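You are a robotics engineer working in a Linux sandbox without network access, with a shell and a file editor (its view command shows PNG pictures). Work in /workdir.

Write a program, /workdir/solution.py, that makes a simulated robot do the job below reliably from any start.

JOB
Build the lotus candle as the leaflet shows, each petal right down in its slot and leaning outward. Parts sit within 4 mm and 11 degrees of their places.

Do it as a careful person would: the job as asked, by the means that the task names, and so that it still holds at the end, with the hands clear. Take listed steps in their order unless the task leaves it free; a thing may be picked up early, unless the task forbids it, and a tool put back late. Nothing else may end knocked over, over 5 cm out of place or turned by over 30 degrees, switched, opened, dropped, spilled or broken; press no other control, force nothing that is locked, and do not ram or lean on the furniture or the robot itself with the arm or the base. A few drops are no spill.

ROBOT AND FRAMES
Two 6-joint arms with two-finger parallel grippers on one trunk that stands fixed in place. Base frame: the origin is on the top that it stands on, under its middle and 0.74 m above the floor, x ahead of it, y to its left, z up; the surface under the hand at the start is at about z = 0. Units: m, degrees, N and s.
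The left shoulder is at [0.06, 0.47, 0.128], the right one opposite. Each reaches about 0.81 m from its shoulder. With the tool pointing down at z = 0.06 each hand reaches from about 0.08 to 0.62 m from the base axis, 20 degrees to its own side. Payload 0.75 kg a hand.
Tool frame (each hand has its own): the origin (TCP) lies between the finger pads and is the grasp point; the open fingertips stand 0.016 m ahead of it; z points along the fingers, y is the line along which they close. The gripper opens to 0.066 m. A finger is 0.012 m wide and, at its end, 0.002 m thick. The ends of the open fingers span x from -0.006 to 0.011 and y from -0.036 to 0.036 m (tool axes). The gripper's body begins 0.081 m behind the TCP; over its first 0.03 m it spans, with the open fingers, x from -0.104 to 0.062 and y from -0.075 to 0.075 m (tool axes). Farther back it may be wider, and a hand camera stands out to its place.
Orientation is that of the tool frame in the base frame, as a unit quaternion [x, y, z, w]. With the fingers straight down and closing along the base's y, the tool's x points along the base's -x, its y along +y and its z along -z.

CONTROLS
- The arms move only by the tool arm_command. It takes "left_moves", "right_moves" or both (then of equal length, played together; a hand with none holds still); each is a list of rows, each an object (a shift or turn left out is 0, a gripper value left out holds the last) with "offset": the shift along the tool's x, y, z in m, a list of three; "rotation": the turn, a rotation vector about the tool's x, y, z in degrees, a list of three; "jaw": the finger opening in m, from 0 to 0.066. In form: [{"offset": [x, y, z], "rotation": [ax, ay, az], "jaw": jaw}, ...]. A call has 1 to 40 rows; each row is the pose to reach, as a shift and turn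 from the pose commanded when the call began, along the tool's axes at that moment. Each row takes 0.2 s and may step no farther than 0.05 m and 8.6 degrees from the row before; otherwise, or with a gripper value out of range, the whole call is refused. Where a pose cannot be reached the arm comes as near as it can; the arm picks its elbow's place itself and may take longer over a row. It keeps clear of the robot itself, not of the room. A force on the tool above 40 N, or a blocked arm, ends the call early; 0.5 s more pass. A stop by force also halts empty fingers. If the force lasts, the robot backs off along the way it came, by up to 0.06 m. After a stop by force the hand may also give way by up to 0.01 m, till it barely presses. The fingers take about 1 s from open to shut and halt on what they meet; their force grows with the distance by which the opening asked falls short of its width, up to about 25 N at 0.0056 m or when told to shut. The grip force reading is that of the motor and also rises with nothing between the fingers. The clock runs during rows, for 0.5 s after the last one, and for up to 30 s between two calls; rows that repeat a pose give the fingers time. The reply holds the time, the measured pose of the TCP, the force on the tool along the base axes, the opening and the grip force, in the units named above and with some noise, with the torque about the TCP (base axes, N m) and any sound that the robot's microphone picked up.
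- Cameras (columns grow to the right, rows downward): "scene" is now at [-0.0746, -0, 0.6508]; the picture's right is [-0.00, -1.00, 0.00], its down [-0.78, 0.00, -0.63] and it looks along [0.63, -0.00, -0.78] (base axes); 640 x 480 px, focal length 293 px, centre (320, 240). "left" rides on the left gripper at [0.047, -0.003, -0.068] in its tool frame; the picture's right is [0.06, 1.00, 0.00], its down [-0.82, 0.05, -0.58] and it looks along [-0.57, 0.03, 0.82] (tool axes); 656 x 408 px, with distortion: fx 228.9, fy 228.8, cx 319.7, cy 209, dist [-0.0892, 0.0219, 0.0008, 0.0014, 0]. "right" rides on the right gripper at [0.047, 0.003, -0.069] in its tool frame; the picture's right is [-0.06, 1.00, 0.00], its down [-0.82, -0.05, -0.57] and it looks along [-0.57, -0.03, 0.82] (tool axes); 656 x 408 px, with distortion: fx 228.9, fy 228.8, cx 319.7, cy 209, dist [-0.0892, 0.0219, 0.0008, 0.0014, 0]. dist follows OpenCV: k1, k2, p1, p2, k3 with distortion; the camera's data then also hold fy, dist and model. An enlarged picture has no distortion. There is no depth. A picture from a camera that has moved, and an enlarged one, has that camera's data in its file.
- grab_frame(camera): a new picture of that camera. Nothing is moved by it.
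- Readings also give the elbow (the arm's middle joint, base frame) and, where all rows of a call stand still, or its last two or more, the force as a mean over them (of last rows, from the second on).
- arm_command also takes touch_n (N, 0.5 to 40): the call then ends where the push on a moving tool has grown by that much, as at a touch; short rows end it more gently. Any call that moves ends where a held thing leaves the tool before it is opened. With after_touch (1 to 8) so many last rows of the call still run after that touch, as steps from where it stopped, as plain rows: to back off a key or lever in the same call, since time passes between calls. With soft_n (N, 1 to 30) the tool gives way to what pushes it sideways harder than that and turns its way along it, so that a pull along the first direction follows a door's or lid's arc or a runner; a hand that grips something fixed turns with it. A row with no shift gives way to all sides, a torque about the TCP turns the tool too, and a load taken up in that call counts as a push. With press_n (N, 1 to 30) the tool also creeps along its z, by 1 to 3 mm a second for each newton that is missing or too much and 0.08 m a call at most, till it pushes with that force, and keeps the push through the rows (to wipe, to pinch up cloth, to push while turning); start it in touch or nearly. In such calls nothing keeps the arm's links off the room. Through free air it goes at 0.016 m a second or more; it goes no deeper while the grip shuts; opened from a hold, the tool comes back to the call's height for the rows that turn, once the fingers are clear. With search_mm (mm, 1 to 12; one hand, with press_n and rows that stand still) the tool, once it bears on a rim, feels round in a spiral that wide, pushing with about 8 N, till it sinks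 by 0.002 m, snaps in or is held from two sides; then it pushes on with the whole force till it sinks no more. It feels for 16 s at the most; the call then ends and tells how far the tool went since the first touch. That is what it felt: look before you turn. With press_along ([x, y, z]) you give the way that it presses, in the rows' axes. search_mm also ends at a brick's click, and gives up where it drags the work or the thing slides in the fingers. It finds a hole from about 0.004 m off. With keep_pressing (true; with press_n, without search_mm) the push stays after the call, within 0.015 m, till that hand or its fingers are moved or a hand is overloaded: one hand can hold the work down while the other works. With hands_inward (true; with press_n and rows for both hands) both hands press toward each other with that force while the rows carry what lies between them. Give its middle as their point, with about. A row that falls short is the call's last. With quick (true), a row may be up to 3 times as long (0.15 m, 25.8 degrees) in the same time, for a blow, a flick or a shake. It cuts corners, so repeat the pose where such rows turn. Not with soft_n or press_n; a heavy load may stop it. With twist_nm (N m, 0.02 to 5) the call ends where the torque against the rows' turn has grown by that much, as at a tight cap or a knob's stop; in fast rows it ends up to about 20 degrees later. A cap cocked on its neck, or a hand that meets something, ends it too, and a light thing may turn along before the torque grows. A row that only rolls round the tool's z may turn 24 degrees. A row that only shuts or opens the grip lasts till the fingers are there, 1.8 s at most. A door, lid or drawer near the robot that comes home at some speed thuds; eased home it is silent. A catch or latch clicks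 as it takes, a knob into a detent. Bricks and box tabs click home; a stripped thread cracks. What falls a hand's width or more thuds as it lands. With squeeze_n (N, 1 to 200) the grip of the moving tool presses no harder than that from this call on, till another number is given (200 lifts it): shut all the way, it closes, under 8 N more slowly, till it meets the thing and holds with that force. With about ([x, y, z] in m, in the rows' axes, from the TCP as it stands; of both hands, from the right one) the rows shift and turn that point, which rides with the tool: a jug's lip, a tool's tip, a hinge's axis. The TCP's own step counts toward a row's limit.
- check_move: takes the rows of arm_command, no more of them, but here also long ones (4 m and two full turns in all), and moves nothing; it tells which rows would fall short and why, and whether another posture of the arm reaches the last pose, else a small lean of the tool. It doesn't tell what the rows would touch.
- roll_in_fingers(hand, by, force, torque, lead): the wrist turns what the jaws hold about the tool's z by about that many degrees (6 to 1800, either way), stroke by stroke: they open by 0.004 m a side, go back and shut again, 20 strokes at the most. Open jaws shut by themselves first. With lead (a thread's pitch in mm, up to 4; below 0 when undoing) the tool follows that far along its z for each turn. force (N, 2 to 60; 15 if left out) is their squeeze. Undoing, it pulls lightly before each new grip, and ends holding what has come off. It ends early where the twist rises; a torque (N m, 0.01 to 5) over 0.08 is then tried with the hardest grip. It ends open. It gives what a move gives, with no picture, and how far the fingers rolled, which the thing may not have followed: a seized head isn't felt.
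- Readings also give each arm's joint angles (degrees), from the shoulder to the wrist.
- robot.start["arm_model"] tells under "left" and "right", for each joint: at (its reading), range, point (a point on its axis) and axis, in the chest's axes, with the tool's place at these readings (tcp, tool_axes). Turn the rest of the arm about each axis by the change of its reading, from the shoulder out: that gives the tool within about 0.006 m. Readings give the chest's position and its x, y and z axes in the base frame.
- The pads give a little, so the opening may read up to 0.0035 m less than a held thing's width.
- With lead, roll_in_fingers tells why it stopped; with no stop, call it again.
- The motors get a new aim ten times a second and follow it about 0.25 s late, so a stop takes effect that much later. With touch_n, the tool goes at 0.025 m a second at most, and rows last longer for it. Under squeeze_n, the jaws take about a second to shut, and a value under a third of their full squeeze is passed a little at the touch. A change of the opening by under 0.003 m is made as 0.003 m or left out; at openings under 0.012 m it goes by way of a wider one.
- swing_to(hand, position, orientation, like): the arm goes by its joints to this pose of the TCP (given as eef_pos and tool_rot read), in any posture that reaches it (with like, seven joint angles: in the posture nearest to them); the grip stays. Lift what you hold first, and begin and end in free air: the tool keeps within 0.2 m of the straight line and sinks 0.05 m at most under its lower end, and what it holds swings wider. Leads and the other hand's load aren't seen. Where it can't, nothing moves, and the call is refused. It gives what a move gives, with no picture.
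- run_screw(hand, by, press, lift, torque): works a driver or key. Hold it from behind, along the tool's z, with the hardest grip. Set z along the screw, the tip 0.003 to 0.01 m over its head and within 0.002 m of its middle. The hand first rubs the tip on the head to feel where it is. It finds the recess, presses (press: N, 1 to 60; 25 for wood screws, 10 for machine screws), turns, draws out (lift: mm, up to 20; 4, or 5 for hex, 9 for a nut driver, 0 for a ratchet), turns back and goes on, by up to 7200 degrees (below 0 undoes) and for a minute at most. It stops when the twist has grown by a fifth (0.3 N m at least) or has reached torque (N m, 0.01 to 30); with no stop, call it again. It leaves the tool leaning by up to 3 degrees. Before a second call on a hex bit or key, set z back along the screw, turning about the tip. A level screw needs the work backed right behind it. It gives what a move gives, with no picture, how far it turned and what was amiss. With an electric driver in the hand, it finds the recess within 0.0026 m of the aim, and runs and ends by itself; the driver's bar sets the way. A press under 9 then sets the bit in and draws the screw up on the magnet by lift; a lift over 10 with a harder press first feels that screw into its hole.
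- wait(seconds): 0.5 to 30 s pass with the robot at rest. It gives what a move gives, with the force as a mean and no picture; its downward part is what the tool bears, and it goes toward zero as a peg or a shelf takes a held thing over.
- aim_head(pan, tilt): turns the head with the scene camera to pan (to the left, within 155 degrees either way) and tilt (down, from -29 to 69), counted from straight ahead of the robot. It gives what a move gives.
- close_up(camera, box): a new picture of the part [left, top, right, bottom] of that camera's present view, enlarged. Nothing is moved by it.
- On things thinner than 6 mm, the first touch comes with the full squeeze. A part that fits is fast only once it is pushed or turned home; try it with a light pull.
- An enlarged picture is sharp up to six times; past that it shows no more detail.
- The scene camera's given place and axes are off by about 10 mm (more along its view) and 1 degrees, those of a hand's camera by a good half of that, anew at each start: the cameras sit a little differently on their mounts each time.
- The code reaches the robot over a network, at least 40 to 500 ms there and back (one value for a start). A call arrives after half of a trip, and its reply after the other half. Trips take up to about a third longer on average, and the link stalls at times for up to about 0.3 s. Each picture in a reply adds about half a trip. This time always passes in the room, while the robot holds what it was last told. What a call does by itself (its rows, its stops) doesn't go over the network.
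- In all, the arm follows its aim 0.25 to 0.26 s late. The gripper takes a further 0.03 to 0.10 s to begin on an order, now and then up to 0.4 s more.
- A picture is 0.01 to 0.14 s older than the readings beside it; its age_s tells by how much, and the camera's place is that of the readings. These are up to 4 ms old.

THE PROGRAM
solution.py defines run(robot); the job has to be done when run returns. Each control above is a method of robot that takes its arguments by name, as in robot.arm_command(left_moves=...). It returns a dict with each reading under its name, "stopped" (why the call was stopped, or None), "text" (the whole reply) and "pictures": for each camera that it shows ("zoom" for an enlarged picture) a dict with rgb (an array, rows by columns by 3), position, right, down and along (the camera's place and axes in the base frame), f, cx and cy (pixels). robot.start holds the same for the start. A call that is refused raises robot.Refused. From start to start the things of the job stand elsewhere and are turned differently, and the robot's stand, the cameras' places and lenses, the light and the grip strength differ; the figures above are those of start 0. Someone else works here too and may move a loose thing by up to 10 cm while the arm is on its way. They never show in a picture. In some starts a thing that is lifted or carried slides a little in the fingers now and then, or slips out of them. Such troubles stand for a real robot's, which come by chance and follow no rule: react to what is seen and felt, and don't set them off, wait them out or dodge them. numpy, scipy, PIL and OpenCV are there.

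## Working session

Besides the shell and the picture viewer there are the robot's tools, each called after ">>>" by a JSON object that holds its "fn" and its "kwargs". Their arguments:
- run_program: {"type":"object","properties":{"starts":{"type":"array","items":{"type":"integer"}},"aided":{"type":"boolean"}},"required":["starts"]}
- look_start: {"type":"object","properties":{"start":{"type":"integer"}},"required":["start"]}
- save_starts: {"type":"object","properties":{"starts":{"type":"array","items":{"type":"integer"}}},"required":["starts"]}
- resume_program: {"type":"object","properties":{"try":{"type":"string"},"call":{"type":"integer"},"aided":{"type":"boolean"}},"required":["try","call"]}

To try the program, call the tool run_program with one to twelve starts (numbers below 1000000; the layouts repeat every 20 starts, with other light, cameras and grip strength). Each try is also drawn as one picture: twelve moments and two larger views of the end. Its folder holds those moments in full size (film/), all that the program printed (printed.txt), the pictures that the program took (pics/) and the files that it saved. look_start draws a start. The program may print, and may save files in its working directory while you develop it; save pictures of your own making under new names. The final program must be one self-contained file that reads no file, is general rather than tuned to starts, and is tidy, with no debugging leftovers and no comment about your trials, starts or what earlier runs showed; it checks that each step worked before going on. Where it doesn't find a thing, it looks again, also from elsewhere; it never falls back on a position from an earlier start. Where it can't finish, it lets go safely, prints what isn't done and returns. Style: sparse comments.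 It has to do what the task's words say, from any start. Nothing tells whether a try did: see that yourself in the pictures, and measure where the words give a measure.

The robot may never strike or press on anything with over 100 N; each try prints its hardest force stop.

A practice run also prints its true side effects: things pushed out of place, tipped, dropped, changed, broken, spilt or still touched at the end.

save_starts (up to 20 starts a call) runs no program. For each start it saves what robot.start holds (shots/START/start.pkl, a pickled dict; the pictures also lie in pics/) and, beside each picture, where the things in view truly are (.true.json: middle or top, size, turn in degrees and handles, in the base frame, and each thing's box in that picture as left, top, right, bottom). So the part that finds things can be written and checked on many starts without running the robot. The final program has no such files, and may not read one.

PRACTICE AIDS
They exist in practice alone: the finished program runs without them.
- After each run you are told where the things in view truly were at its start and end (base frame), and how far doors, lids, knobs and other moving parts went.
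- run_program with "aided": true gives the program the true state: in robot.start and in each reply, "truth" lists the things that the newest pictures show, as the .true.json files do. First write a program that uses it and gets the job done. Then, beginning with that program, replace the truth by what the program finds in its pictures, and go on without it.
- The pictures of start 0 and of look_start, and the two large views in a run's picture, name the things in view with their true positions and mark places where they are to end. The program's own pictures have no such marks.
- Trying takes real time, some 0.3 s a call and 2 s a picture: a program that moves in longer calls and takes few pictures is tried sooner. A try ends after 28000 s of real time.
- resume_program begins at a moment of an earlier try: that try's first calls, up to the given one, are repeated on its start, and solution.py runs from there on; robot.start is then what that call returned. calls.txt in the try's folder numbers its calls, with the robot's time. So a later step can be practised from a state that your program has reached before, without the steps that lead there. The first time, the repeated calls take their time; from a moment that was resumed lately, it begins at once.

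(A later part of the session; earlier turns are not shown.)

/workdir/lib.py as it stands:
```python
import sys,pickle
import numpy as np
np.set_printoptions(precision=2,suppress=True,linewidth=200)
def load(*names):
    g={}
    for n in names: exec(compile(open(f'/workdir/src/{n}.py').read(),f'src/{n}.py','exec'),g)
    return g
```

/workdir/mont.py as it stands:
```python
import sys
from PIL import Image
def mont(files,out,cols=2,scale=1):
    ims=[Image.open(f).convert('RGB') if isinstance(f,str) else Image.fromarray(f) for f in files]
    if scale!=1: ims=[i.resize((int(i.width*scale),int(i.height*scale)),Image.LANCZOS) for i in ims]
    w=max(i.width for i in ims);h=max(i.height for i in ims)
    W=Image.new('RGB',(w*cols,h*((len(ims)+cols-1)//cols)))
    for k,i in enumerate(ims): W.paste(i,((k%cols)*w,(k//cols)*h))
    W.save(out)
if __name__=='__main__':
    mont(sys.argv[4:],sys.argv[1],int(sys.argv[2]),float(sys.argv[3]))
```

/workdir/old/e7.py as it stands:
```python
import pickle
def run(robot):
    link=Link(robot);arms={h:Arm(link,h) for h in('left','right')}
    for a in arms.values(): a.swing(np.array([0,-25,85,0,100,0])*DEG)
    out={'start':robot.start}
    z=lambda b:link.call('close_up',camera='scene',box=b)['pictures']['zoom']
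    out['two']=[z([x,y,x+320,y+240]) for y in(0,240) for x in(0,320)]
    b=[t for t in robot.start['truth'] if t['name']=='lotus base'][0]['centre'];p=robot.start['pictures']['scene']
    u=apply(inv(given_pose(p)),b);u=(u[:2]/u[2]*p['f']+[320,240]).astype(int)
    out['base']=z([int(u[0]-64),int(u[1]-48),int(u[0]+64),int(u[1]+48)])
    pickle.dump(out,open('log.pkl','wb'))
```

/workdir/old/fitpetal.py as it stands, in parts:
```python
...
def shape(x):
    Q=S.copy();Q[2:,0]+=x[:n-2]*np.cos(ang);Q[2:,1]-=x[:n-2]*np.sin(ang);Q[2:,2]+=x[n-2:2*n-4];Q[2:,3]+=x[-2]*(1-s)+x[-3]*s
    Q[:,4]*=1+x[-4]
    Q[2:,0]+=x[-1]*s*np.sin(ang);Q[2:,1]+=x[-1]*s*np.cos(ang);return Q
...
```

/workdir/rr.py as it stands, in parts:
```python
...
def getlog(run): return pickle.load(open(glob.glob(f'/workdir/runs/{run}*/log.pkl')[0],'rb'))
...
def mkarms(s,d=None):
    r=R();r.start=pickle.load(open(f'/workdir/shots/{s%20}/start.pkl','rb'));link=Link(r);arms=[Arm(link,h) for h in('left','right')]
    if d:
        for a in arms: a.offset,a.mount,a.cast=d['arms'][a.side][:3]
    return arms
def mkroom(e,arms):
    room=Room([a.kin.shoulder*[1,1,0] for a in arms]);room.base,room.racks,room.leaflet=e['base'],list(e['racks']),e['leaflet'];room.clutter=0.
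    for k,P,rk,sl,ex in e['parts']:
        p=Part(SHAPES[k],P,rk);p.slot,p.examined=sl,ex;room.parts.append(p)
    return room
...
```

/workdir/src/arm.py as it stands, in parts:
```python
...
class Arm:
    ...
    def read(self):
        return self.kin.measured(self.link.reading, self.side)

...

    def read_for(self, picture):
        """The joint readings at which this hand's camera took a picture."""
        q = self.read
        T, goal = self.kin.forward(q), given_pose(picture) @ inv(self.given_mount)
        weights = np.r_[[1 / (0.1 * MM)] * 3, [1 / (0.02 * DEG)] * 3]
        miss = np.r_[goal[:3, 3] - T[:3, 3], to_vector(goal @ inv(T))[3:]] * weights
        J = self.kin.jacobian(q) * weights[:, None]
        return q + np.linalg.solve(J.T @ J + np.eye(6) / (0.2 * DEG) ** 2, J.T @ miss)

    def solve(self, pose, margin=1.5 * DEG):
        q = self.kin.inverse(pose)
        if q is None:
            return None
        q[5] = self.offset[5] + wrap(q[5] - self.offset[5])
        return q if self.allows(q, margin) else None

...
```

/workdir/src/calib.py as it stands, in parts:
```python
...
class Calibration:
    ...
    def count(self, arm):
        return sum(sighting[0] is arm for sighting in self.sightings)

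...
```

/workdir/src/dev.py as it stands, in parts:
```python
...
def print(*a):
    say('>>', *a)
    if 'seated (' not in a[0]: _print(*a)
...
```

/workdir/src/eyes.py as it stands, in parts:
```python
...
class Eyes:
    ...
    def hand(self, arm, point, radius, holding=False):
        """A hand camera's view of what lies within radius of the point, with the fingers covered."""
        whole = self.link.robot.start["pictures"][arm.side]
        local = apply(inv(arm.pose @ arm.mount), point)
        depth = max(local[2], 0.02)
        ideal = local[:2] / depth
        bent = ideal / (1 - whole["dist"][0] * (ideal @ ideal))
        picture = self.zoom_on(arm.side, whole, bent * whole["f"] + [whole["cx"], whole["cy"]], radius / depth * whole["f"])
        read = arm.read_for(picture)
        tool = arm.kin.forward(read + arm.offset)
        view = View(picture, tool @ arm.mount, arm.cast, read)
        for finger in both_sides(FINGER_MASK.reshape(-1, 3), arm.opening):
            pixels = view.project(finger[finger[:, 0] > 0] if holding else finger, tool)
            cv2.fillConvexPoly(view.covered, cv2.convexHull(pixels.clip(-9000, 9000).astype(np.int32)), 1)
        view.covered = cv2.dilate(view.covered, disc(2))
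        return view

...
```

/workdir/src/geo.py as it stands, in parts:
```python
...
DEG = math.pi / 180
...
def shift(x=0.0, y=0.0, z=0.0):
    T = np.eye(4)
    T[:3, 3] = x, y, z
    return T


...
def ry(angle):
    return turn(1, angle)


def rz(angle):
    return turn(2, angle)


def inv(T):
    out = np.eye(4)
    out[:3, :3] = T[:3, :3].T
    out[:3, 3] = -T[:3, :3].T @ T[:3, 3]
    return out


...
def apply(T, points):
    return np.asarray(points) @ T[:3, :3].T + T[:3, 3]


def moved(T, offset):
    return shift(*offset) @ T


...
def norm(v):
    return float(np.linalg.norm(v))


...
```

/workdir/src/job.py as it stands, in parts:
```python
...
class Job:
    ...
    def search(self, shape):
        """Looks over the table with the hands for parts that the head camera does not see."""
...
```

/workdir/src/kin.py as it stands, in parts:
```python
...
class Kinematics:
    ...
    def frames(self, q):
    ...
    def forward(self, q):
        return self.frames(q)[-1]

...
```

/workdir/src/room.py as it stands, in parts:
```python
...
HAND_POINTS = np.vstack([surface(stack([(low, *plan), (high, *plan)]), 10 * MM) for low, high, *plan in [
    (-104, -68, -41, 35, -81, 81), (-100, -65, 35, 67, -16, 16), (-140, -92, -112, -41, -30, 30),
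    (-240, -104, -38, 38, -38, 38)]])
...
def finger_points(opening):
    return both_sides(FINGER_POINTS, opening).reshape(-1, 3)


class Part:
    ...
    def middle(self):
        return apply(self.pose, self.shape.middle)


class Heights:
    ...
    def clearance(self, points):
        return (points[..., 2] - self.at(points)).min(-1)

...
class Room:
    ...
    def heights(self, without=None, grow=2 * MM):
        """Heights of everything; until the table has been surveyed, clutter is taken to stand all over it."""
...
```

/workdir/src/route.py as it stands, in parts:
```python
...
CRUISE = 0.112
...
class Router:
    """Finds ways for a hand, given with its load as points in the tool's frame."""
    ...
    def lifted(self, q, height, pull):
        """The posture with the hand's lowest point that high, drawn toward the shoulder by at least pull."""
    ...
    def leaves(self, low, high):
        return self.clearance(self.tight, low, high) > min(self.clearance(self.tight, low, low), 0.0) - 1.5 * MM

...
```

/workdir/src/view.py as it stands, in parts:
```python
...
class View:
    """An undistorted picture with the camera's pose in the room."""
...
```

```bash
cd /workdir && cat > t11.py <<'E'
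from rr import *
import re
o=pickle.load(open('runs/018_start16/checks.pkl','rb'));arms={a.side:a for a in mkarms(16)}
X=[];Y=[];S=[];Q=[]
for side,q,t in o:
    if 'at its end' in t: continue
    a=arms[side];F=a.kin.frames(q);T=F[-1];s=a.kin.shoulder
    hp=apply(T,HAND_POINTS)-s;fp=apply(T,finger_points(.066))-s;w=F[4][:3,3]-s;tcp=T[:3,3]-s
    seg=np.linspace(w,tcp,20);e=F[2][:3,3]-s
    def dseg(P,A,B):
        u=np.clip((P-A)@(B-A)/((B-A)@(B-A)),0,1);return np.linalg.norm(P-A-u[:,None]*(B-A),axis=1).min()
    lo=np.array([0,0,-.128]);z=np.zeros(3)
    X.append([dseg(hp,lo,z),dseg(fp,lo,z),dseg(seg,lo,z),dseg(hp,z,e),dseg(seg,z,e),norm(w),np.hypot(*tcp[:2]),-q[2],q[1],-q[4],dseg(np.vstack([hp,fp]),lo,z),dseg(np.vstack([hp,fp]),z,z+1e-4)])
    Y.append('body' in t);m=re.search(r'short by ([\d.]+) m and ([\d.]+)',t);S.append(float(m[1]) if m else 0);Q.append(q)
X=np.array(X);Y=np.array(Y);S=np.array(S);Q=np.array(Q)
for i,n in enumerate('hand-col fing-col seg-col hand-upper seg-upper wrist tcp q2 q1 q4 all-col all-sh'.split()):
    ths=np.sort(X[:,i]);err=[np.sum((X[:,i]<t)!=Y) for t in ths];k=np.argmin(err);print(n,err[k],'%.3f'%ths[k],'max bad %.3f'%X[Y,i].max(), 'ok lost',np.sum((X[:,i]<=X[Y,i].max())&~Y))
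i=10;
for k in np.argsort(-X[:,i]):
    if Y[k] and X[k,i]>.085: print(np.round(X[k,:7]*1e3),np.round(Q[k]/DEG),S[k])
E
python t11.py
```

```text
hand-col 32 0.086 max bad 0.394 ok lost 300
fing-col 33 0.103 max bad 0.403 ok lost 293
seg-col 34 0.151 max bad 0.468 ok lost 302
hand-upper 40 0.081 max bad 0.246 ok lost 315
seg-upper 45 0.157 max bad 0.300 ok lost 306
wrist 73 0.216 max bad 0.536 ok lost 312
tcp 48 0.169 max bad 0.474 ok lost 301
q2 73 -2.609 max bad -1.163 ok lost 312
q1 100 -0.243 max bad 0.687 ok lost 308
q4 178 -2.086 max bad -0.247 ok lost 323
all-col 28 0.086 max bad 0.394 ok lost 301
all-sh 34 0.089 max bad 0.394 ok lost 301
[394. 400. 439. 219. 296. 536. 439.] [92. 39. 67.  1. 99. 48.] 0.038
[387. 403. 468. 246. 300. 477. 474.] [ 87.  27.  87.  -7.  63. -83.] 0.03
[366. 379. 438. 236. 300. 454. 440.] [87. 21. 94.  5. 63. 32.] 0.012
[326. 352. 388. 233. 295. 388. 438.] [  87.   13.  112.   27.   40. -115.] 0.013
[110. 107. 124.  95. 173. 261. 124.] [ 18.  10. 140.   5.  73. 144.] 0.009
[103. 128. 172. 108. 166. 175. 212.] [ 38. -15. 158. -44.  35. 144.] 0.007
[102. 104. 142. 102. 179. 253. 142.] [102.   2. 142.  -4.  69.  74.] 0.012
[120. 102. 134. 123. 179. 255. 134.] [ 99.   6. 142.  -6.  69. -28.] 0.01
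[ 97. 145. 156. 100. 156. 164. 186.] [  1. -21. 160.  34.  38. -43.] 0.007
[ 95. 102. 115.  92. 136. 243. 115.] [ 35.  -7. 144.  -8.  79.  21.] 0.021
[ 93. 122. 146.  95. 141. 147. 217.] [ 92. -27. 163.  28.  18.  74.] 0.018
[ 88. 119. 141.  87. 137. 143. 215.] [ 63. -18. 164. -70.  53.  30.] 0.011
[ 86. 103. 173.  98. 174. 197. 188.] [-15.   1. 153.  51.  70. -11.] 0.009
[ 86. 101. 162.  89. 170. 195. 162.] [ 58. -14. 154. -14.  48. -71.] 0.019
[ 86. 112. 154.  88. 156. 178. 154.] [119. -17. 157. -21.  47.   9.] 0.009
[ 85.  90. 102.  88. 148. 227. 102.] [ 76.   0. 147.   5.  70. -23.] 0.036
[ 85.  97. 114.  95. 162. 215. 114.] [ 52.   0. 150.  11.  62. -15.] 0.007
[ 85.  99. 157.  85. 167. 235. 157.] [  0. -18. 146.  14.  68. -87.] 0.004
```

```bash
cd /workdir && cat >> t11.py <<'E'
print('----')
D=[];P=[]
for side,q,t in o:
    if 'at its end' in t: continue
    a=arms[side];F=a.kin.frames(q);T=F[-1];s=a.kin.shoulder
    pts=apply(T,np.vstack([HAND_POINTS,finger_points(.066)]))
    D.append(np.hypot(*(pts-s)[:,:2].T).min());P.append(np.hypot(*pts[:,:2].T).min())
D=np.array(D);P=np.array(P)
for lo in range(30,140,10):
    m=(D*1e3>=lo)&(D*1e3<lo+10)&(P>.13);m2=(P*1e3>=lo)&(P*1e3<lo+10);print(lo,Y[m].sum(),(~Y[m]).sum(),'| pole',Y[m2].sum(),(~Y[m2]).sum())
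print(np.sort(P[Y])[:6],np.sort(P[~Y])[:6])
from scipy.optimize import least_squares
keep=P>.13
Ts=np.array([moved(arms[s].kin.forward(q),-arms[s].kin.shoulder) for s,q,t in o if 'at its end' not in t])[keep];y=Y[keep];sh_=S[keep]
def model(x):
    c=x[:-2].reshape(-1,4);p=np.einsum('nij,kj->nki',Ts[:,:3,:3],c[:,:3])+Ts[:,None,:3,3]
    z=p[...,2]-np.clip(p[...,2],-.128,x[-1]);return (np.sqrt(p[...,0]**2+p[...,1]**2+z**2)-c[:,3]-x[-2]*p[...,2]).min(1)
def res(x):
    m=model(x);return np.r_[np.maximum(np.where(y,m+.002,.002-m),0)*100,(x-x0)*2]
x0=np.r_[0,0,0,.11, 0,.06,-.085,.12, 0,-.06,-.085,.12, -.08,0,-.115,.12, 0,0,-.2,.13, .05,0,-.08,.1,0,0]
r=least_squares(res,x0);print(np.round(r.x*1e3),np.sum((model(r.x)<0)!=y),np.sort(model(r.x)[y])[-5:],np.sort(model(r.x)[~y])[:5])
E
python t11.py | sed -n '/----/,$p'
```

```text
----
30 21 0 | pole 0 2
40 22 2 | pole 0 1
50 17 5 | pole 0 2
60 26 3 | pole 0 4
70 14 7 | pole 0 3
80 10 11 | pole 0 2
90 2 12 | pole 0 7
100 4 22 | pole 0 2
110 0 17 | pole 0 3
120 0 22 | pole 0 3
130 0 21 | pole 0 6
[0.   0.   0.   0.01 0.16 0.16] [0.02 0.03 0.04 0.05 0.06 0.06]
[   5.    7.   31.  111.    1.   46.  -25.  141.  -12.  -31.  -64.  163.  -80.   -0. -115.  120.   16.   51. -128.  133.   66.    4.  -92.  118.  -11.  -97.] 4 [-0. -0. -0.  0.  0.] [-0. -0.  0.  0.  0.]
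```

```bash
cd /workdir && cat >> t11.py <<'E'
print('====')
def test(d,name):
    ths=np.sort(d);err=[np.sum((d<t)!=y) for t in ths];k=np.argmin(err);print(name,err[k],'th %.3f  max bad %.3f min ok %.3f'%(ths[k],d[y].max(),d[~y].min()),'in band',np.sum((d>=d[~y].min())&(d<=d[y].max())))
pts=np.vstack([HAND_POINTS,finger_points(.066)])
W=np.einsum('nij,kj->nki',Ts[:,:3,:3],pts)+Ts[:,None,:3,3]
for z0 in(-.16,-.128,-.1,-.08,-.05): test(np.linalg.norm(W-[0,0,z0],axis=2).min(1),'cloud %.2f'%z0)
from scipy.optimize import minimize
for x0 in (np.r_[0,0,0,.11, 0,0,-.06,.16, 0,0,-.13,.16,0,0,-.1],np.r_[0,0,.02,.11, 0,0.04,-.04,.15,0,-0.04,-.04,.15, 0,0,-.13,.16,0,0,-.1]):
    def model(x):
        c=x[:-3].reshape(-1,4);p=np.einsum('nij,kj->nki',Ts[:,:3,:3],c[:,:3])+Ts[:,None,:3,3]
        return (np.linalg.norm(p-x[-3:],axis=2)-c[:,3]).min(1)
    r=least_squares(res,x0);print(np.round(r.x*1e3));test(model(r.x),'sph')
E
python t11.py | sed -n '/====/,$p'
```

```text
====
cloud -0.16 26 th 0.136  max bad 0.156 min ok 0.117 in band 114
cloud -0.13 18 th 0.120  max bad 0.139 min ok 0.108 in band 78
cloud -0.10 12 th 0.109  max bad 0.124 min ok 0.097 in band 63
cloud -0.08 16 th 0.097  max bad 0.117 min ok 0.086 in band 67
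cloud -0.05 20 th 0.094  max bad 0.120 min ok 0.073 in band 99
[  0.   0.   0. 110. -10.   1. -54. 166. -10.  -2. -92. 181.   2.   6. -89.]
sph 18 th 0.004  max bad 0.016 min ok -0.014 in band 64
[   5.    2.   23.  111.   11.   63.  -48.  133.   -9.  -20.  -77.  171.   -0.   -0. -130.  160.    4.    4.  -91.]
sph 11 th -0.000  max bad 0.011 min ok -0.011 in band 52
```

```bash
cd /workdir && sed -n '26,75p;124,143p;205,223p;298,328p' runs/017_start16/dev.txt | cut -c1-120
```

```text
 157.7 #65   glide miss [-0.1  1.2 -3.1]
 157.7 #65 seat ('blue', 2)
 162.5 #67   v25 part 1.00 n62 [-0.1 0.4 0.3|0.6 0.2 -0.1]
 162.5 #68   v26 base 0.84 n199 [-0.7 0.5 -0.3|-0.1 0.1 -0.1]
 166.9 #70   v27 part 0.83 n75 [-1.1 0.8 -0.6|0.1 0.3 0.3]
 166.9 #70   v27 base 0.93 n96 [-0.9 0.2 -0.5|-0.2 0.1 -0.1]
 170.7 #73   v28 part 0.83 n75 [-0.5 1.3 -0.2|0.2 0.0 0.1]
 170.7 #73   v28 base 0.88 n93 [-1.1 0.1 -0.4|-0.3 0.1 -0.0]
 177.6 #78   v29 part 0.80 n75 [-0.7 1.2 0.1|-0.1 0.0 -0.3]
 177.6 #78   v29 base 0.97 n87 [-1.0 0.1 -0.4|-0.3 0.1 -0.1]
 185.6 #83   v30 part 0.98 n55 [-0.5 1.4 0.0|-0.1 -0.1 -0.1]
 185.6 #83   sits True [0.0 -0.1 -0.2|-0.2 0.2 0.1]
 187.7 #84   jaw 54.0 -> 53.8
 190.0 #86   v31 part 1.00 n71 [1.5 -0.3 -0.6|0.0 2.9 0.0]
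 190.0 #86   sits True [-0.2 -0.4 0.1|-0.2 3.1 0.1]
 190.0 #86 >> The blue petal is seated (1 of 19).
 190.0 #86 plan 4s right R [240.1 96.8 8.1|15.7 3.5 0.0]->('blue', 0) p-30 k0.0 c0.4 open13
 207.3 #90   v32 part 1.00 n54 [-3.2 0.1 -1.1|-0.0 -0.1 -0.3]
 213.7 #93   jaw 0.0 -> 39.8
 215.9 #94   glide miss [ 0.2  0.  -4.3]
 215.9 #94 seat ('blue', 0)
 219.9 #96   v33 part 0.96 n84 [0.6 1.1 -0.8|-0.7 -1.1 -0.3]
 219.9 #97   v34 base 0.00 n9 [-0.1 1.0 0.0|0.0 0.0 -0.0]
 219.9 #97 follow_base 
 219.9 #97 >> The base is not where it was; looking for it.
 224.9 #103   v36 base 0.83 n415 [0.1 -0.0 -0.2|-0.0 -0.1 0.1]
 224.9 #103 seat ('blue', 0)
 231.5 #105   v37 part 0.95 n83 [0.5 0.1 -0.1|0.1 -0.0 0.0]
 231.5 #106   v38 base 0.43 n21 [-1.3 2.0 -0.0|0.0 -0.0 0.2]
 231.5 #106 follow_base 
 231.5 #106 >> The base is not where it was; looking for it.
 236.5 #112   v40 base 0.83 n415 [0.2 -0.0 -0.2|-0.0 -0.1 0.1]
 236.5 #112 seat ('blue', 0)
 243.2 #114   v41 part 0.96 n83 [0.4 0.1 -0.1|-0.1 0.1 -0.0]
 243.2 #115   v42 base 0.46 n24 [-0.7 0.6 0.0|-0.0 -0.0 0.3]
 247.5 #117   v43 part 0.95 n79 [0.5 -0.0 -0.2|0.1 -0.1 0.2]
 247.5 #117   v43 base 0.88 n32 [-0.7 0.4 -0.4|-0.0 0.0 0.1]
 249.7 #118   glide miss [ 1.4 -1.3 -1. ]
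 253.7 #121   v44 part 0.95 n58 [0.5 0.2 0.0|-0.1 1.2 -0.1]
 253.7 #121   sits True [-0.2 0.3 0.1|-0.2 1.1 0.2]
 255.9 #122   jaw 54.0 -> 53.8
 258.3 #123   glide miss [-2.3  1.  -2.8]
 258.3 #124   v45 part 1.00 n67 [1.3 0.0 -0.6|0.5 1.8 -0.2]
 258.3 #124   sits True [-0.0 0.7 0.1|0.2 2.9 0.0]
 258.3 #124 >> The blue petal is seated (2 of 19).
 258.3 #124 plan 2s right R [307.6 115.5 8.1|15.2 3.5 -0.0]->('blue', 6) p-30 k0.6 c1.2 open13
 265.5 #126   v46 part 0.98 n54 [-3.2 0.6 -0.9|-0.3 -0.1 0.1]
 270.3 #128   glide miss [-1.8  0.7 -0.9]
 273.5 #130   jaw 0.0 -> 39.0
 275.6 #131 seat ('blue', 6)
 390.4 #190   jaw 0.0 -> 39.5
 392.5 #191 seat ('blue', 3)
 402.1 #194   v64 part 0.99 n71 [0.6 2.0 0.7|-1.2 0.1 -0.2]
 402.1 #195   v65 base 0.89 n277 [-0.0 -1.0 -0.7|-0.1 0.0 0.3]
 406.4 #197   v66 part 0.82 n68 [-0.2 1.5 0.4|-0.3 -0.1 -0.6]
 406.4 #197   v66 base 0.90 n39 [-0.1 -1.0 -0.4|-0.0 -0.1 0.3]
 410.2 #199   glide miss [ 0.1 -2.2  3. ]
 411.7 #200   glide miss [ 0.1  1.3 -1.6]
 413.2 #202   v67 part 0.81 n70 [0.1 1.6 0.2|0.2 0.1 0.2]
 413.2 #202   v67 base 0.86 n37 [-0.2 -1.0 -0.4|0.0 -0.1 0.3]
 415.4 #203   glide miss [ 0.  -0.1  2.1]
 415.4 #204   v68 part 0.83 n70 [-0.1 1.4 -0.1|0.2 -0.1 0.0]
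 415.4 #204   v68 base 0.81 n37 [-0.0 -1.0 -0.5|-0.0 -0.0 0.3]
 424.9 #210   v69 part 0.98 n54 [0.1 1.9 0.2|-0.1 0.0 -0.3]
 424.9 #210   sits True [-0.0 1.1 -0.1|-0.3 -0.1 -0.1]
 427.0 #211   jaw 54.0 -> 53.6
 429.2 #212   glide miss [ 0.5 -0.2  2.9]
 429.2 #213   v70 part 1.00 n71 [1.7 -0.6 -0.7|0.6 2.9 0.2]
 429.2 #213   sits True [-0.1 0.8 0.2|0.3 2.8 0.2]
 429.2 #213 >> The blue petal is seated (5 of 19).
 627.9 #298   jaw 0.0 -> 35.9
 630.0 #299 seat ('pink', 1)
 634.0 #301   v99 part 0.84 n77 [0.5 -0.9 -0.8|0.1 -0.2 -0.9]
 634.0 #302   v100 base 0.74 n415 [-0.4 -0.7 -0.6|-0.1 -0.2 0.5]
 638.4 #304   v101 part 0.73 n77 [1.8 -0.4 -0.1|0.3 -0.1 0.8]
 638.4 #304   v101 base 0.73 n71 [-0.5 -0.8 -0.3|-0.1 -0.1 0.5]
 644.9 #309   v102 part 0.71 n77 [0.4 -0.5 0.1|-0.2 -0.3 -0.3]
 644.9 #309   v102 base 0.72 n85 [-0.7 -0.9 -0.3|-0.1 -0.1 0.4]
 648.6 #311   glide miss [ 0.9  0.5 -1.8]
 650.2 #312   glide miss [ 0.1 -0.4 -2. ]
 651.7 #314   v103 part 0.70 n77 [0.7 -0.4 -0.1|0.0 0.2 0.2]
 651.7 #314   v103 base 0.74 n81 [-0.5 -1.0 -0.2|-0.1 -0.1 0.5]
 655.3 #316   glide miss [1.7 1.8 4.4]
 659.5 #319   v104 part 0.81 n57 [0.4 -0.1 -0.0|-0.3 -0.3 -0.4]
 659.5 #319   sits True [0.6 -0.0 -0.3|-0.3 -0.3 -0.7]
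 661.6 #320   jaw 50.0 -> 49.9
 663.9 #322   v105 part 0.99 n69 [0.9 -0.2 -0.2|0.1 2.1 0.4]
 663.9 #322   sits True [0.2 -0.2 -0.2|-0.3 1.8 -0.2]
 663.9 #322 >> The pink petal is seated (9 of 19).
 788.4 #383   jaw 0.0 -> 36.1
 790.5 #384 seat ('pink', 4)
 800.1 #387   v126 part 0.88 n78 [-0.6 -0.9 -0.2|0.3 0.1 -0.5]
 800.1 #388   v127 base 0.67 n487 [1.4 -1.1 0.0|-0.1 -0.5 0.4]
 804.3 #390   v128 part 0.67 n75 [-0.9 -0.3 0.1|0.4 -0.7 0.4]
 804.3 #390   v128 part 0.65 n75 [-0.8 -0.3 -0.0|0.4 -0.4 0.5]
 804.3 #390   v128 part 0.65 n75 [-1.0 -0.2 0.1|0.3 -1.1 0.2]
 804.3 #390   v128 part 0.39 n76 [1.6 -0.1 0.2|1.4 17.4 2.7]
 804.3 #390   v128 part 0.67 n75 [-1.0 -0.2 0.1|0.2 -1.0 0.2]
 804.3 #390   v128 part 0.38 n76 [1.9 -0.2 0.7|2.1 22.6 3.6]
 804.3 #390   v128 part 0.12 n77 [0.2 -0.7 0.6|-1.5 -46.5 -9.9]
 804.3 #390   v128 part 0.20 n88 [-0.0 0.0 3.3|1.2 67.9 8.5]
 804.3 #390   v128 part 0.07 n84 [0.1 0.6 0.6|-6.5 -102.4 -13.5]
 804.3 #390   v128 base 0.71 n49 [-0.3 -0.3 0.4|-0.3 0.1 0.0]
 811.3 #395   v129 part 0.68 n75 [-0.9 -0.3 -0.2|0.2 0.1 -0.1]
 811.3 #395   v129 part 0.67 n75 [-0.9 -0.2 -0.2|0.2 0.2 -0.2]
 811.3 #395   v129 part 0.68 n75 [-1.0 -0.2 -0.2|0.2 -0.2 -0.2]
 811.3 #395   v129 part 0.43 n74 [1.3 -0.2 -0.2|1.1 15.9 2.2]
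 811.3 #395   v129 part 0.68 n75 [-1.0 -0.3 -0.2|0.2 -0.2 -0.1]
 811.3 #395   v129 part 0.38 n76 [1.8 -0.3 0.5|3.2 23.4 3.9]
 811.3 #395   v129 part 0.13 n77 [0.9 -0.5 0.1|-0.7 -44.0 -8.5]
 811.3 #395   v129 part 0.19 n89 [-0.1 0.1 3.3|1.4 68.2 8.0]
 811.3 #395   v129 part 0.07 n83 [-1.3 -0.9 0.8|-10.9 -100.1 -10.9]
 811.3 #395   v129 base 0.69 n49 [-0.1 -0.1 0.6|-0.3 0.1 0.0]
 817.8 #398   glide miss [ 1.2 -1.   2.6]
 817.8 #399   v130 part 0.82 n55 [-0.8 -0.4 -0.1|-0.5 -3.8 -1.1]
 817.8 #399   sits True [1.5 1.2 0.5|-0.4 -3.6 -1.2]
 820.0 #400   jaw 50.0 -> 50.2
 822.3 #402   v131 part 0.96 n69 [3.2 0.2 -2.8|0.3 5.6 2.0]
 822.3 #402   sits True [1.2 1.2 -1.2|-0.0 2.0 0.9]
 822.3 #402 >> The pink petal is seated (13 of 19).
```

```bash
cd /workdir && mv src/e7.py old/
python - <<'E'
import re
def sub(f,a,b,n=1):
    s=open(f).read();assert s.count(a)>=1,(f,a);assert n==0 or s.count(a)==n,(f,a,s.count(a));open(f,'w').write(s.replace(a,b))
s=open('src/arm.py').read()
i=s.index('    def read_for');j=s.index('    def solve')
open('src/arm.py','w').write(s[:i]+s[j:])
sub('src/eyes.py','''        read = arm.read_for(picture)
        tool = arm.kin.forward(read + arm.offset)
        view = View(picture, tool @ arm.mount, arm.cast, read)
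''','''        view = View(picture, arm.pose @ arm.mount, arm.cast, arm.read)
''')
sub('src/eyes.py','else finger, tool)','else finger, arm.pose)')
E
python - <<'E'
from rr import *
rows=[]
for run in('017_start10','017_start16'):
    d=getlog(run)
    for m in d['moves']:
        if 'end' not in m or not m['learn'] or np.abs(m['end']-m['goal']).max()>3*DEG: continue
        pts=[m['start']]+[q for l in m['legs'] for q in l]
        # travel since last reversal, per joint
        T=np.zeros(6)
        for j in range(6):
            v=np.array([p[j] for p in pts]);dv=np.diff(v);dv=dv[np.abs(dv)>1e-5]
            if len(dv):
                s=np.sign(dv[-1]);k=len(dv)
                while k>0 and np.sign(dv[k-1])==s:k-=1
                T[j]=dv[k:].sum()
        rows.append((T/DEG,(m['end']-m['goal'])/DEG,m['pace'],m['learned']/DEG,m['goal']/DEG))
T=np.array([r[0] for r in rows]);E_=np.array([r[1] for r in rows]);P=np.array([r[2] for r in rows])
print(len(rows))
for j in range(6):
    o=[]
    for lo,hi in((-999,-5),(-5,-1.5),(-1.5,-.4),(-.4,-.06),(-.06,.06),(.06,.4),(.4,1.5),(1.5,5),(5,999)):
        m=(T[:,j]>lo)&(T[:,j]<=hi);o.append('%5.2f±%.2f(%d)'%(E_[m,j].mean(),E_[m,j].std(),m.sum()) if m.sum() else '-')
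    print(j,' '.join(o))
print(rows[100][3],rows[-1][3])
E
```

```text
397
0 -0.20±0.37(100)  0.01±0.10(4)  0.02±0.11(13)  0.03±0.11(31) -0.01±0.06(100) -0.02±0.08(31) -0.01±0.12(16) -0.00±0.08(12) -0.03±0.19(90)
1 -0.05±0.26(58) -0.03±0.22(39)  0.11±0.33(23)  0.11±0.14(48) -0.01±0.17(32) -0.01±0.17(24)  0.13±0.27(18)  0.04±0.17(41)  0.15±0.48(114)
2 -0.00±0.42(72)  0.01±0.45(32)  0.02±0.38(21) -0.10±0.30(31) -0.08±0.21(20) -0.03±0.28(23) -0.05±0.46(30) -0.01±0.32(26)  0.11±0.39(142)
3 -0.00±0.26(65) -0.00±0.11(15) -0.04±0.19(27) -0.09±0.15(53) -0.04±0.10(58)  0.01±0.10(64) -0.01±0.23(30)  0.02±0.16(14) -0.08±0.35(71)
4 -0.10±0.40(164) -0.00±0.19(16)  0.01±0.32(26) -0.03±0.28(33)  0.01±0.17(16)  0.02±0.19(31) -0.14±0.26(10) -0.05±0.31(28)  0.03±0.25(73)
5  0.07±0.43(68) -0.11±0.25(31)  0.01±0.32(34)  0.03±0.20(50)  0.01±0.11(48)  0.02±0.14(44)  0.04±0.25(19)  0.04±0.18(20)  0.06±0.35(83)
[[ 0.02 -0.13  0.48 -0.14 -0.24  0.14]
 [ 0.13 -0.7   0.27  0.01 -0.13  0.08]] [[-0.19  0.65  0.65  0.75 -0.01  0.64]
 [-0.65  0.1   0.   -0.76 -0.65 -0.46]]
```

```bash
cd /workdir && for r in 016_start0 017_start10 017_start16; do echo $r $(grep -c "sits True" runs/$r/dev.txt) $(grep -c "sits False" runs/$r/dev.txt); grep "sits False" runs/$r/dev.txt | cut -c1-100; done; tail -42 runs/016_start0/dev.txt | grep -v "part 0.[0-5]" | cut -c1-110
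```

```text
016_start0 36 50
 161.8 #83   sits False [-1.3 1.4 10.2|0.2 12.8 0.3]
 713.3 #418   sits False [-0.4 0.4 3.5|0.0 1.2 -0.4]
 827.8 #490   sits False [0.8 -0.7 2.9|-0.1 -0.4 -0.2]
 838.8 #501   sits False [0.4 -0.3 2.5|0.0 0.2 -0.1]
 845.0 #506   sits False [0.9 -0.1 2.8|-0.1 -0.2 -0.1]
 861.3 #518   sits False [0.1 -0.4 2.8|-0.1 -0.2 -0.2]
 866.4 #522   sits False [0.7 -0.2 2.7|-0.1 -0.5 -0.3]
 875.5 #531   sits False [1.4 -0.6 2.9|-0.1 -0.7 -0.0]
 892.6 #545   sits False [0.7 -1.1 3.0|-0.3 -0.4 -0.5]
 898.7 #550   sits False [1.2 -0.1 2.8|-0.1 -0.2 -0.4]
 903.7 #554   sits False [0.4 -1.1 2.5|-0.3 0.1 -0.6]
 924.0 #572   sits False [1.4 0.2 2.7|-0.0 -0.0 -0.0]
 930.3 #578   sits False [1.2 -0.2 2.9|0.1 -0.1 0.3]
 937.9 #585   sits False [0.8 0.4 2.8|-0.1 0.1 0.4]
 952.6 #596   sits False [1.6 -0.1 2.7|-0.0 -0.2 0.3]
 957.7 #600   sits False [0.5 -0.8 2.9|-0.1 0.4 0.4]
 967.0 #610   sits False [0.6 -0.1 2.6|0.0 0.4 -0.3]
 981.5 #621   sits False [0.8 0.0 2.9|-0.1 0.4 -0.7]
 988.4 #626   sits False [0.1 -1.3 2.8|-0.3 -0.1 -0.6]
 993.5 #630   sits False [0.7 -0.7 2.8|-0.1 0.4 -0.8]
1012.2 #647   sits False [0.3 -0.5 2.7|-0.2 -0.1 -0.1]
1020.0 #655   sits False [0.1 0.2 2.6|0.1 0.8 0.6]
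1025.3 #659   sits False [-0.1 -0.7 2.7|-0.1 0.2 0.4]
1041.2 #671   sits False [0.1 0.3 3.0|0.0 0.8 0.2]
1046.5 #675   sits False [0.1 -0.6 2.5|-0.2 0.2 -1.1]
1052.8 #681   sits False [1.2 0.1 2.7|0.1 0.1 -1.2]
1071.5 #697   sits False [0.3 -1.0 3.0|-0.1 0.2 -0.4]
1076.6 #701   sits False [0.1 -0.8 2.4|-0.0 -0.1 0.9]
1083.2 #706   sits False [0.6 -0.1 2.5|-0.0 0.2 0.7]
1100.9 #721   sits False [0.7 0.2 2.6|0.1 0.7 -0.0]
1106.2 #725   sits False [0.4 0.1 2.7|0.2 0.8 -0.3]
1116.9 #736   sits False [1.2 -0.3 2.6|0.0 0.0 -0.0]
1135.6 #752   sits False [0.4 -0.7 2.4|-0.4 0.3 -0.5]
1140.9 #756   sits False [-0.3 -0.5 2.4|-0.2 0.5 -0.4]
1146.4 #760   sits False [0.5 -0.9 2.3|-0.3 0.3 -0.2]
1161.1 #771   sits False [0.7 -0.7 2.4|-0.0 0.7 -0.2]
1168.7 #778   sits False [1.1 -0.0 2.4|0.1 -0.5 0.1]
1175.1 #783   sits False [0.8 -1.0 2.2|-0.1 0.9 -0.6]
1197.0 #797   sits False [1.2 -0.7 2.8|-0.6 -0.4 -135.2]
1204.2 #803   sits False [0.9 -0.8 2.5|-0.5 -0.3 -134.5]
1212.3 #810   sits False [1.3 -0.5 2.5|-0.2 0.1 -134.5]
1227.2 #821   sits False [1.3 -0.9 2.4|-0.4 0.1 -134.7]
1237.1 #831   sits False [2.0 -0.3 2.4|2.5 0.6 -134.2]
1245.4 #838   sits False [1.2 -1.3 2.4|0.4 -0.1 -135.6]
1260.7 #849   sits False [1.7 -0.7 2.5|1.8 0.0 -134.7]
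1272.1 #860   sits False [1.7 -0.6 2.9|-0.0 0.1 -134.9]
1283.6 #871   sits False [1.2 -0.9 2.5|0.4 0.2 -135.2]
1305.5 #889   sits False [0.4 -1.7 2.3|-0.9 -0.3 -119.9]
1311.7 #894   sits False [0.1 -2.3 2.1|-2.1 -0.4 -119.0]
1320.8 #901   sits False [0.5 -1.5 2.3|-1.0 -0.1 -120.0]
017_start10 14 0
017_start16 26 1
 336.0 #160   sits False [-0.3 1.9 3.9|0.1 0.5 -0.4]
1313.9 #895   glide miss [-0.2 -0.2  1.1]
1313.9 #896   v356 part 0.60 n63 [-1.0 1.2 0.3|0.7 1.8 2.5]
1313.9 #896   v356 base 0.75 n15 [0.2 -0.4 0.0|0.1 -0.0 -0.0]
1316.1 #897   glide miss [-0.3  1.   1.2]
1316.1 #898   v357 part 0.67 n55 [-0.5 1.0 -0.0|0.1 -0.0 -2.3]
1316.1 #898   v357 part 0.67 n55 [-0.5 1.0 -0.0|0.1 -0.1 -2.3]
1316.1 #898   v357 base 0.40 n8 [0.2 -0.3 -0.1|0.0 -0.0 -0.0]
1318.2 #899   glide miss [-0.5  0.1 -0.9]
1320.8 #900   glide miss [ 0.6 -0.5  4. ]
1320.8 #901   sits False [0.5 -1.5 2.3|-1.0 -0.1 -120.0]
1323.1 #902   glide miss [-0.1 -0.3  1. ]
1325.0 #903   glide miss [ 0.3 -0.6  1.5]
1325.0 #903 >> Trouble: the candle does not go into its slot
1325.0 #903 >> Giving up: the candle does not go into its slot
1325.0 #903 set_down 
1335.5 #906   jaw 44.0 -> 44.5
1337.5 #907   glide miss [-0.1 -0.2  1.8]
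1343.2 #909 >> Not seated: candle 1
```

```bash
cd /workdir && cat > ed.py <<'E'
def sub(f,a,b,n=1):
    f='/workdir/src/'+f+'.py';s=open(f).read();assert s.count(a)>=1,(f,a);assert n==0 or s.count(a)==n,(f,a,s.count(a));open(f,'w').write(s.replace(a,b))
def between(f,a,b,new):
    f='/workdir/src/'+f+'.py';s=open(f).read();assert s.count(a)==1,(f,a,s.count(a));i=s.index(a);j=s.index(b,i+1) if b else len(s);open(f,'w').write(s[:i]+new+s[j:])
E
cat > t12.py <<'E'
from rr import *
d=getlog('017_start10');arms=mkarms(10,d);room=mkroom(d['log'][131]['room'],arms);arm=arms[0]
m=[m for m in d['moves'] if m['call']<364][-1];q=m['end'];print(q/DEG)
type(arm).q=property(lambda s:q)
p=min(room.parts,key=lambda p:norm(p.middle[:2]-[.083,-.007]));grip=inv(p.pose)@arm.kin.forward(q)
goal=arm.solve(shift(.0461,.1496,.0428)@rz(-30*DEG)@ry(53.9*DEG)@grip);print(goal/DEG)
pts=np.vstack([HAND_POINTS,finger_points(.04),apply(inv(grip),p.shape.cloud)])
for mg in(.015,.009,.003):
    r=Router(arm,room.heights(p),pts,mg)
    print(r.clearance(r.tight,q,q),r.clearance(r.tight,goal,goal))
    for pull in(0,.04,.1,.18):
        a,b=r.lifted(q,CRUISE,pull),r.lifted(goal,CRUISE,pull);print(mg,pull,r.leaves(q,a),r.leaves(goal,b),'%.3f %.3f %.3f'%(r.clearance(r.roomy,a,a),r.clearance(r.roomy,b,b),r.clearance(r.roomy,a,b)),np.round(a/DEG),np.round(b/DEG))
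E
python t12.py
```

```text
[ 72.95  24.17 102.87  48.21  49.33  79.78]
[107.21   2.69 130.78 -48.84  49.62 -68.77]
0.021384962924393746 0.04083125819726562
0.015 0 True True -0.022 0.068 -0.934 [73. 16. 96. 41. 60. 93.] [107.  -6. 125. -41.  60. -82.]
0.015 0.04 False True -0.902 0.112 -0.916 [ 73.   9. 106.  42.  58.  90.] [107. -13. 132. -41.  60. -82.]
0.015 0.1 False True 0.112 0.093 0.062 [ 73.  -1. 120.  43.  55.  88.] [107. -26. 142. -41.  62. -83.]
0.015 0.18 False True 0.112 -0.049 -0.069 [ 73. -16. 135.  44.  55.  87.] [107. -46. 153. -38.  69. -90.]
0.021384962924393746 0.04083125819726562
0.009 0 True True -0.016 0.112 -0.922 [73. 16. 96. 41. 60. 93.] [107.  -6. 125. -41.  60. -82.]
0.009 0.04 False True -0.016 0.112 -0.816 [ 73.   9. 106.  42.  58.  90.] [107. -13. 132. -41.  60. -82.]
0.009 0.1 False True 0.112 0.112 0.062 [ 73.  -1. 120.  43.  55.  88.] [107. -26. 142. -41.  62. -83.]
0.009 0.18 False True 0.112 -0.028 -0.046 [ 73. -16. 135.  44.  55.  87.] [107. -46. 153. -38.  69. -90.]
0.021384962924393746 0.04083125819726562
0.003 0 True True -0.010 0.112 -0.832 [73. 16. 96. 41. 60. 93.] [107.  -6. 125. -41.  60. -82.]
0.003 0.04 False True -0.010 0.112 -0.027 [ 73.   9. 106.  42.  58.  90.] [107. -13. 132. -41.  60. -82.]
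0.003 0.1 False True 0.112 0.112 0.062 [ 73.  -1. 120.  43.  55.  88.] [107. -26. 142. -41.  62. -83.]
0.003 0.18 False True 0.112 0.054 -0.024 [ 73. -16. 135.  44.  55.  87.] [107. -46. 153. -38.  69. -90.]
```

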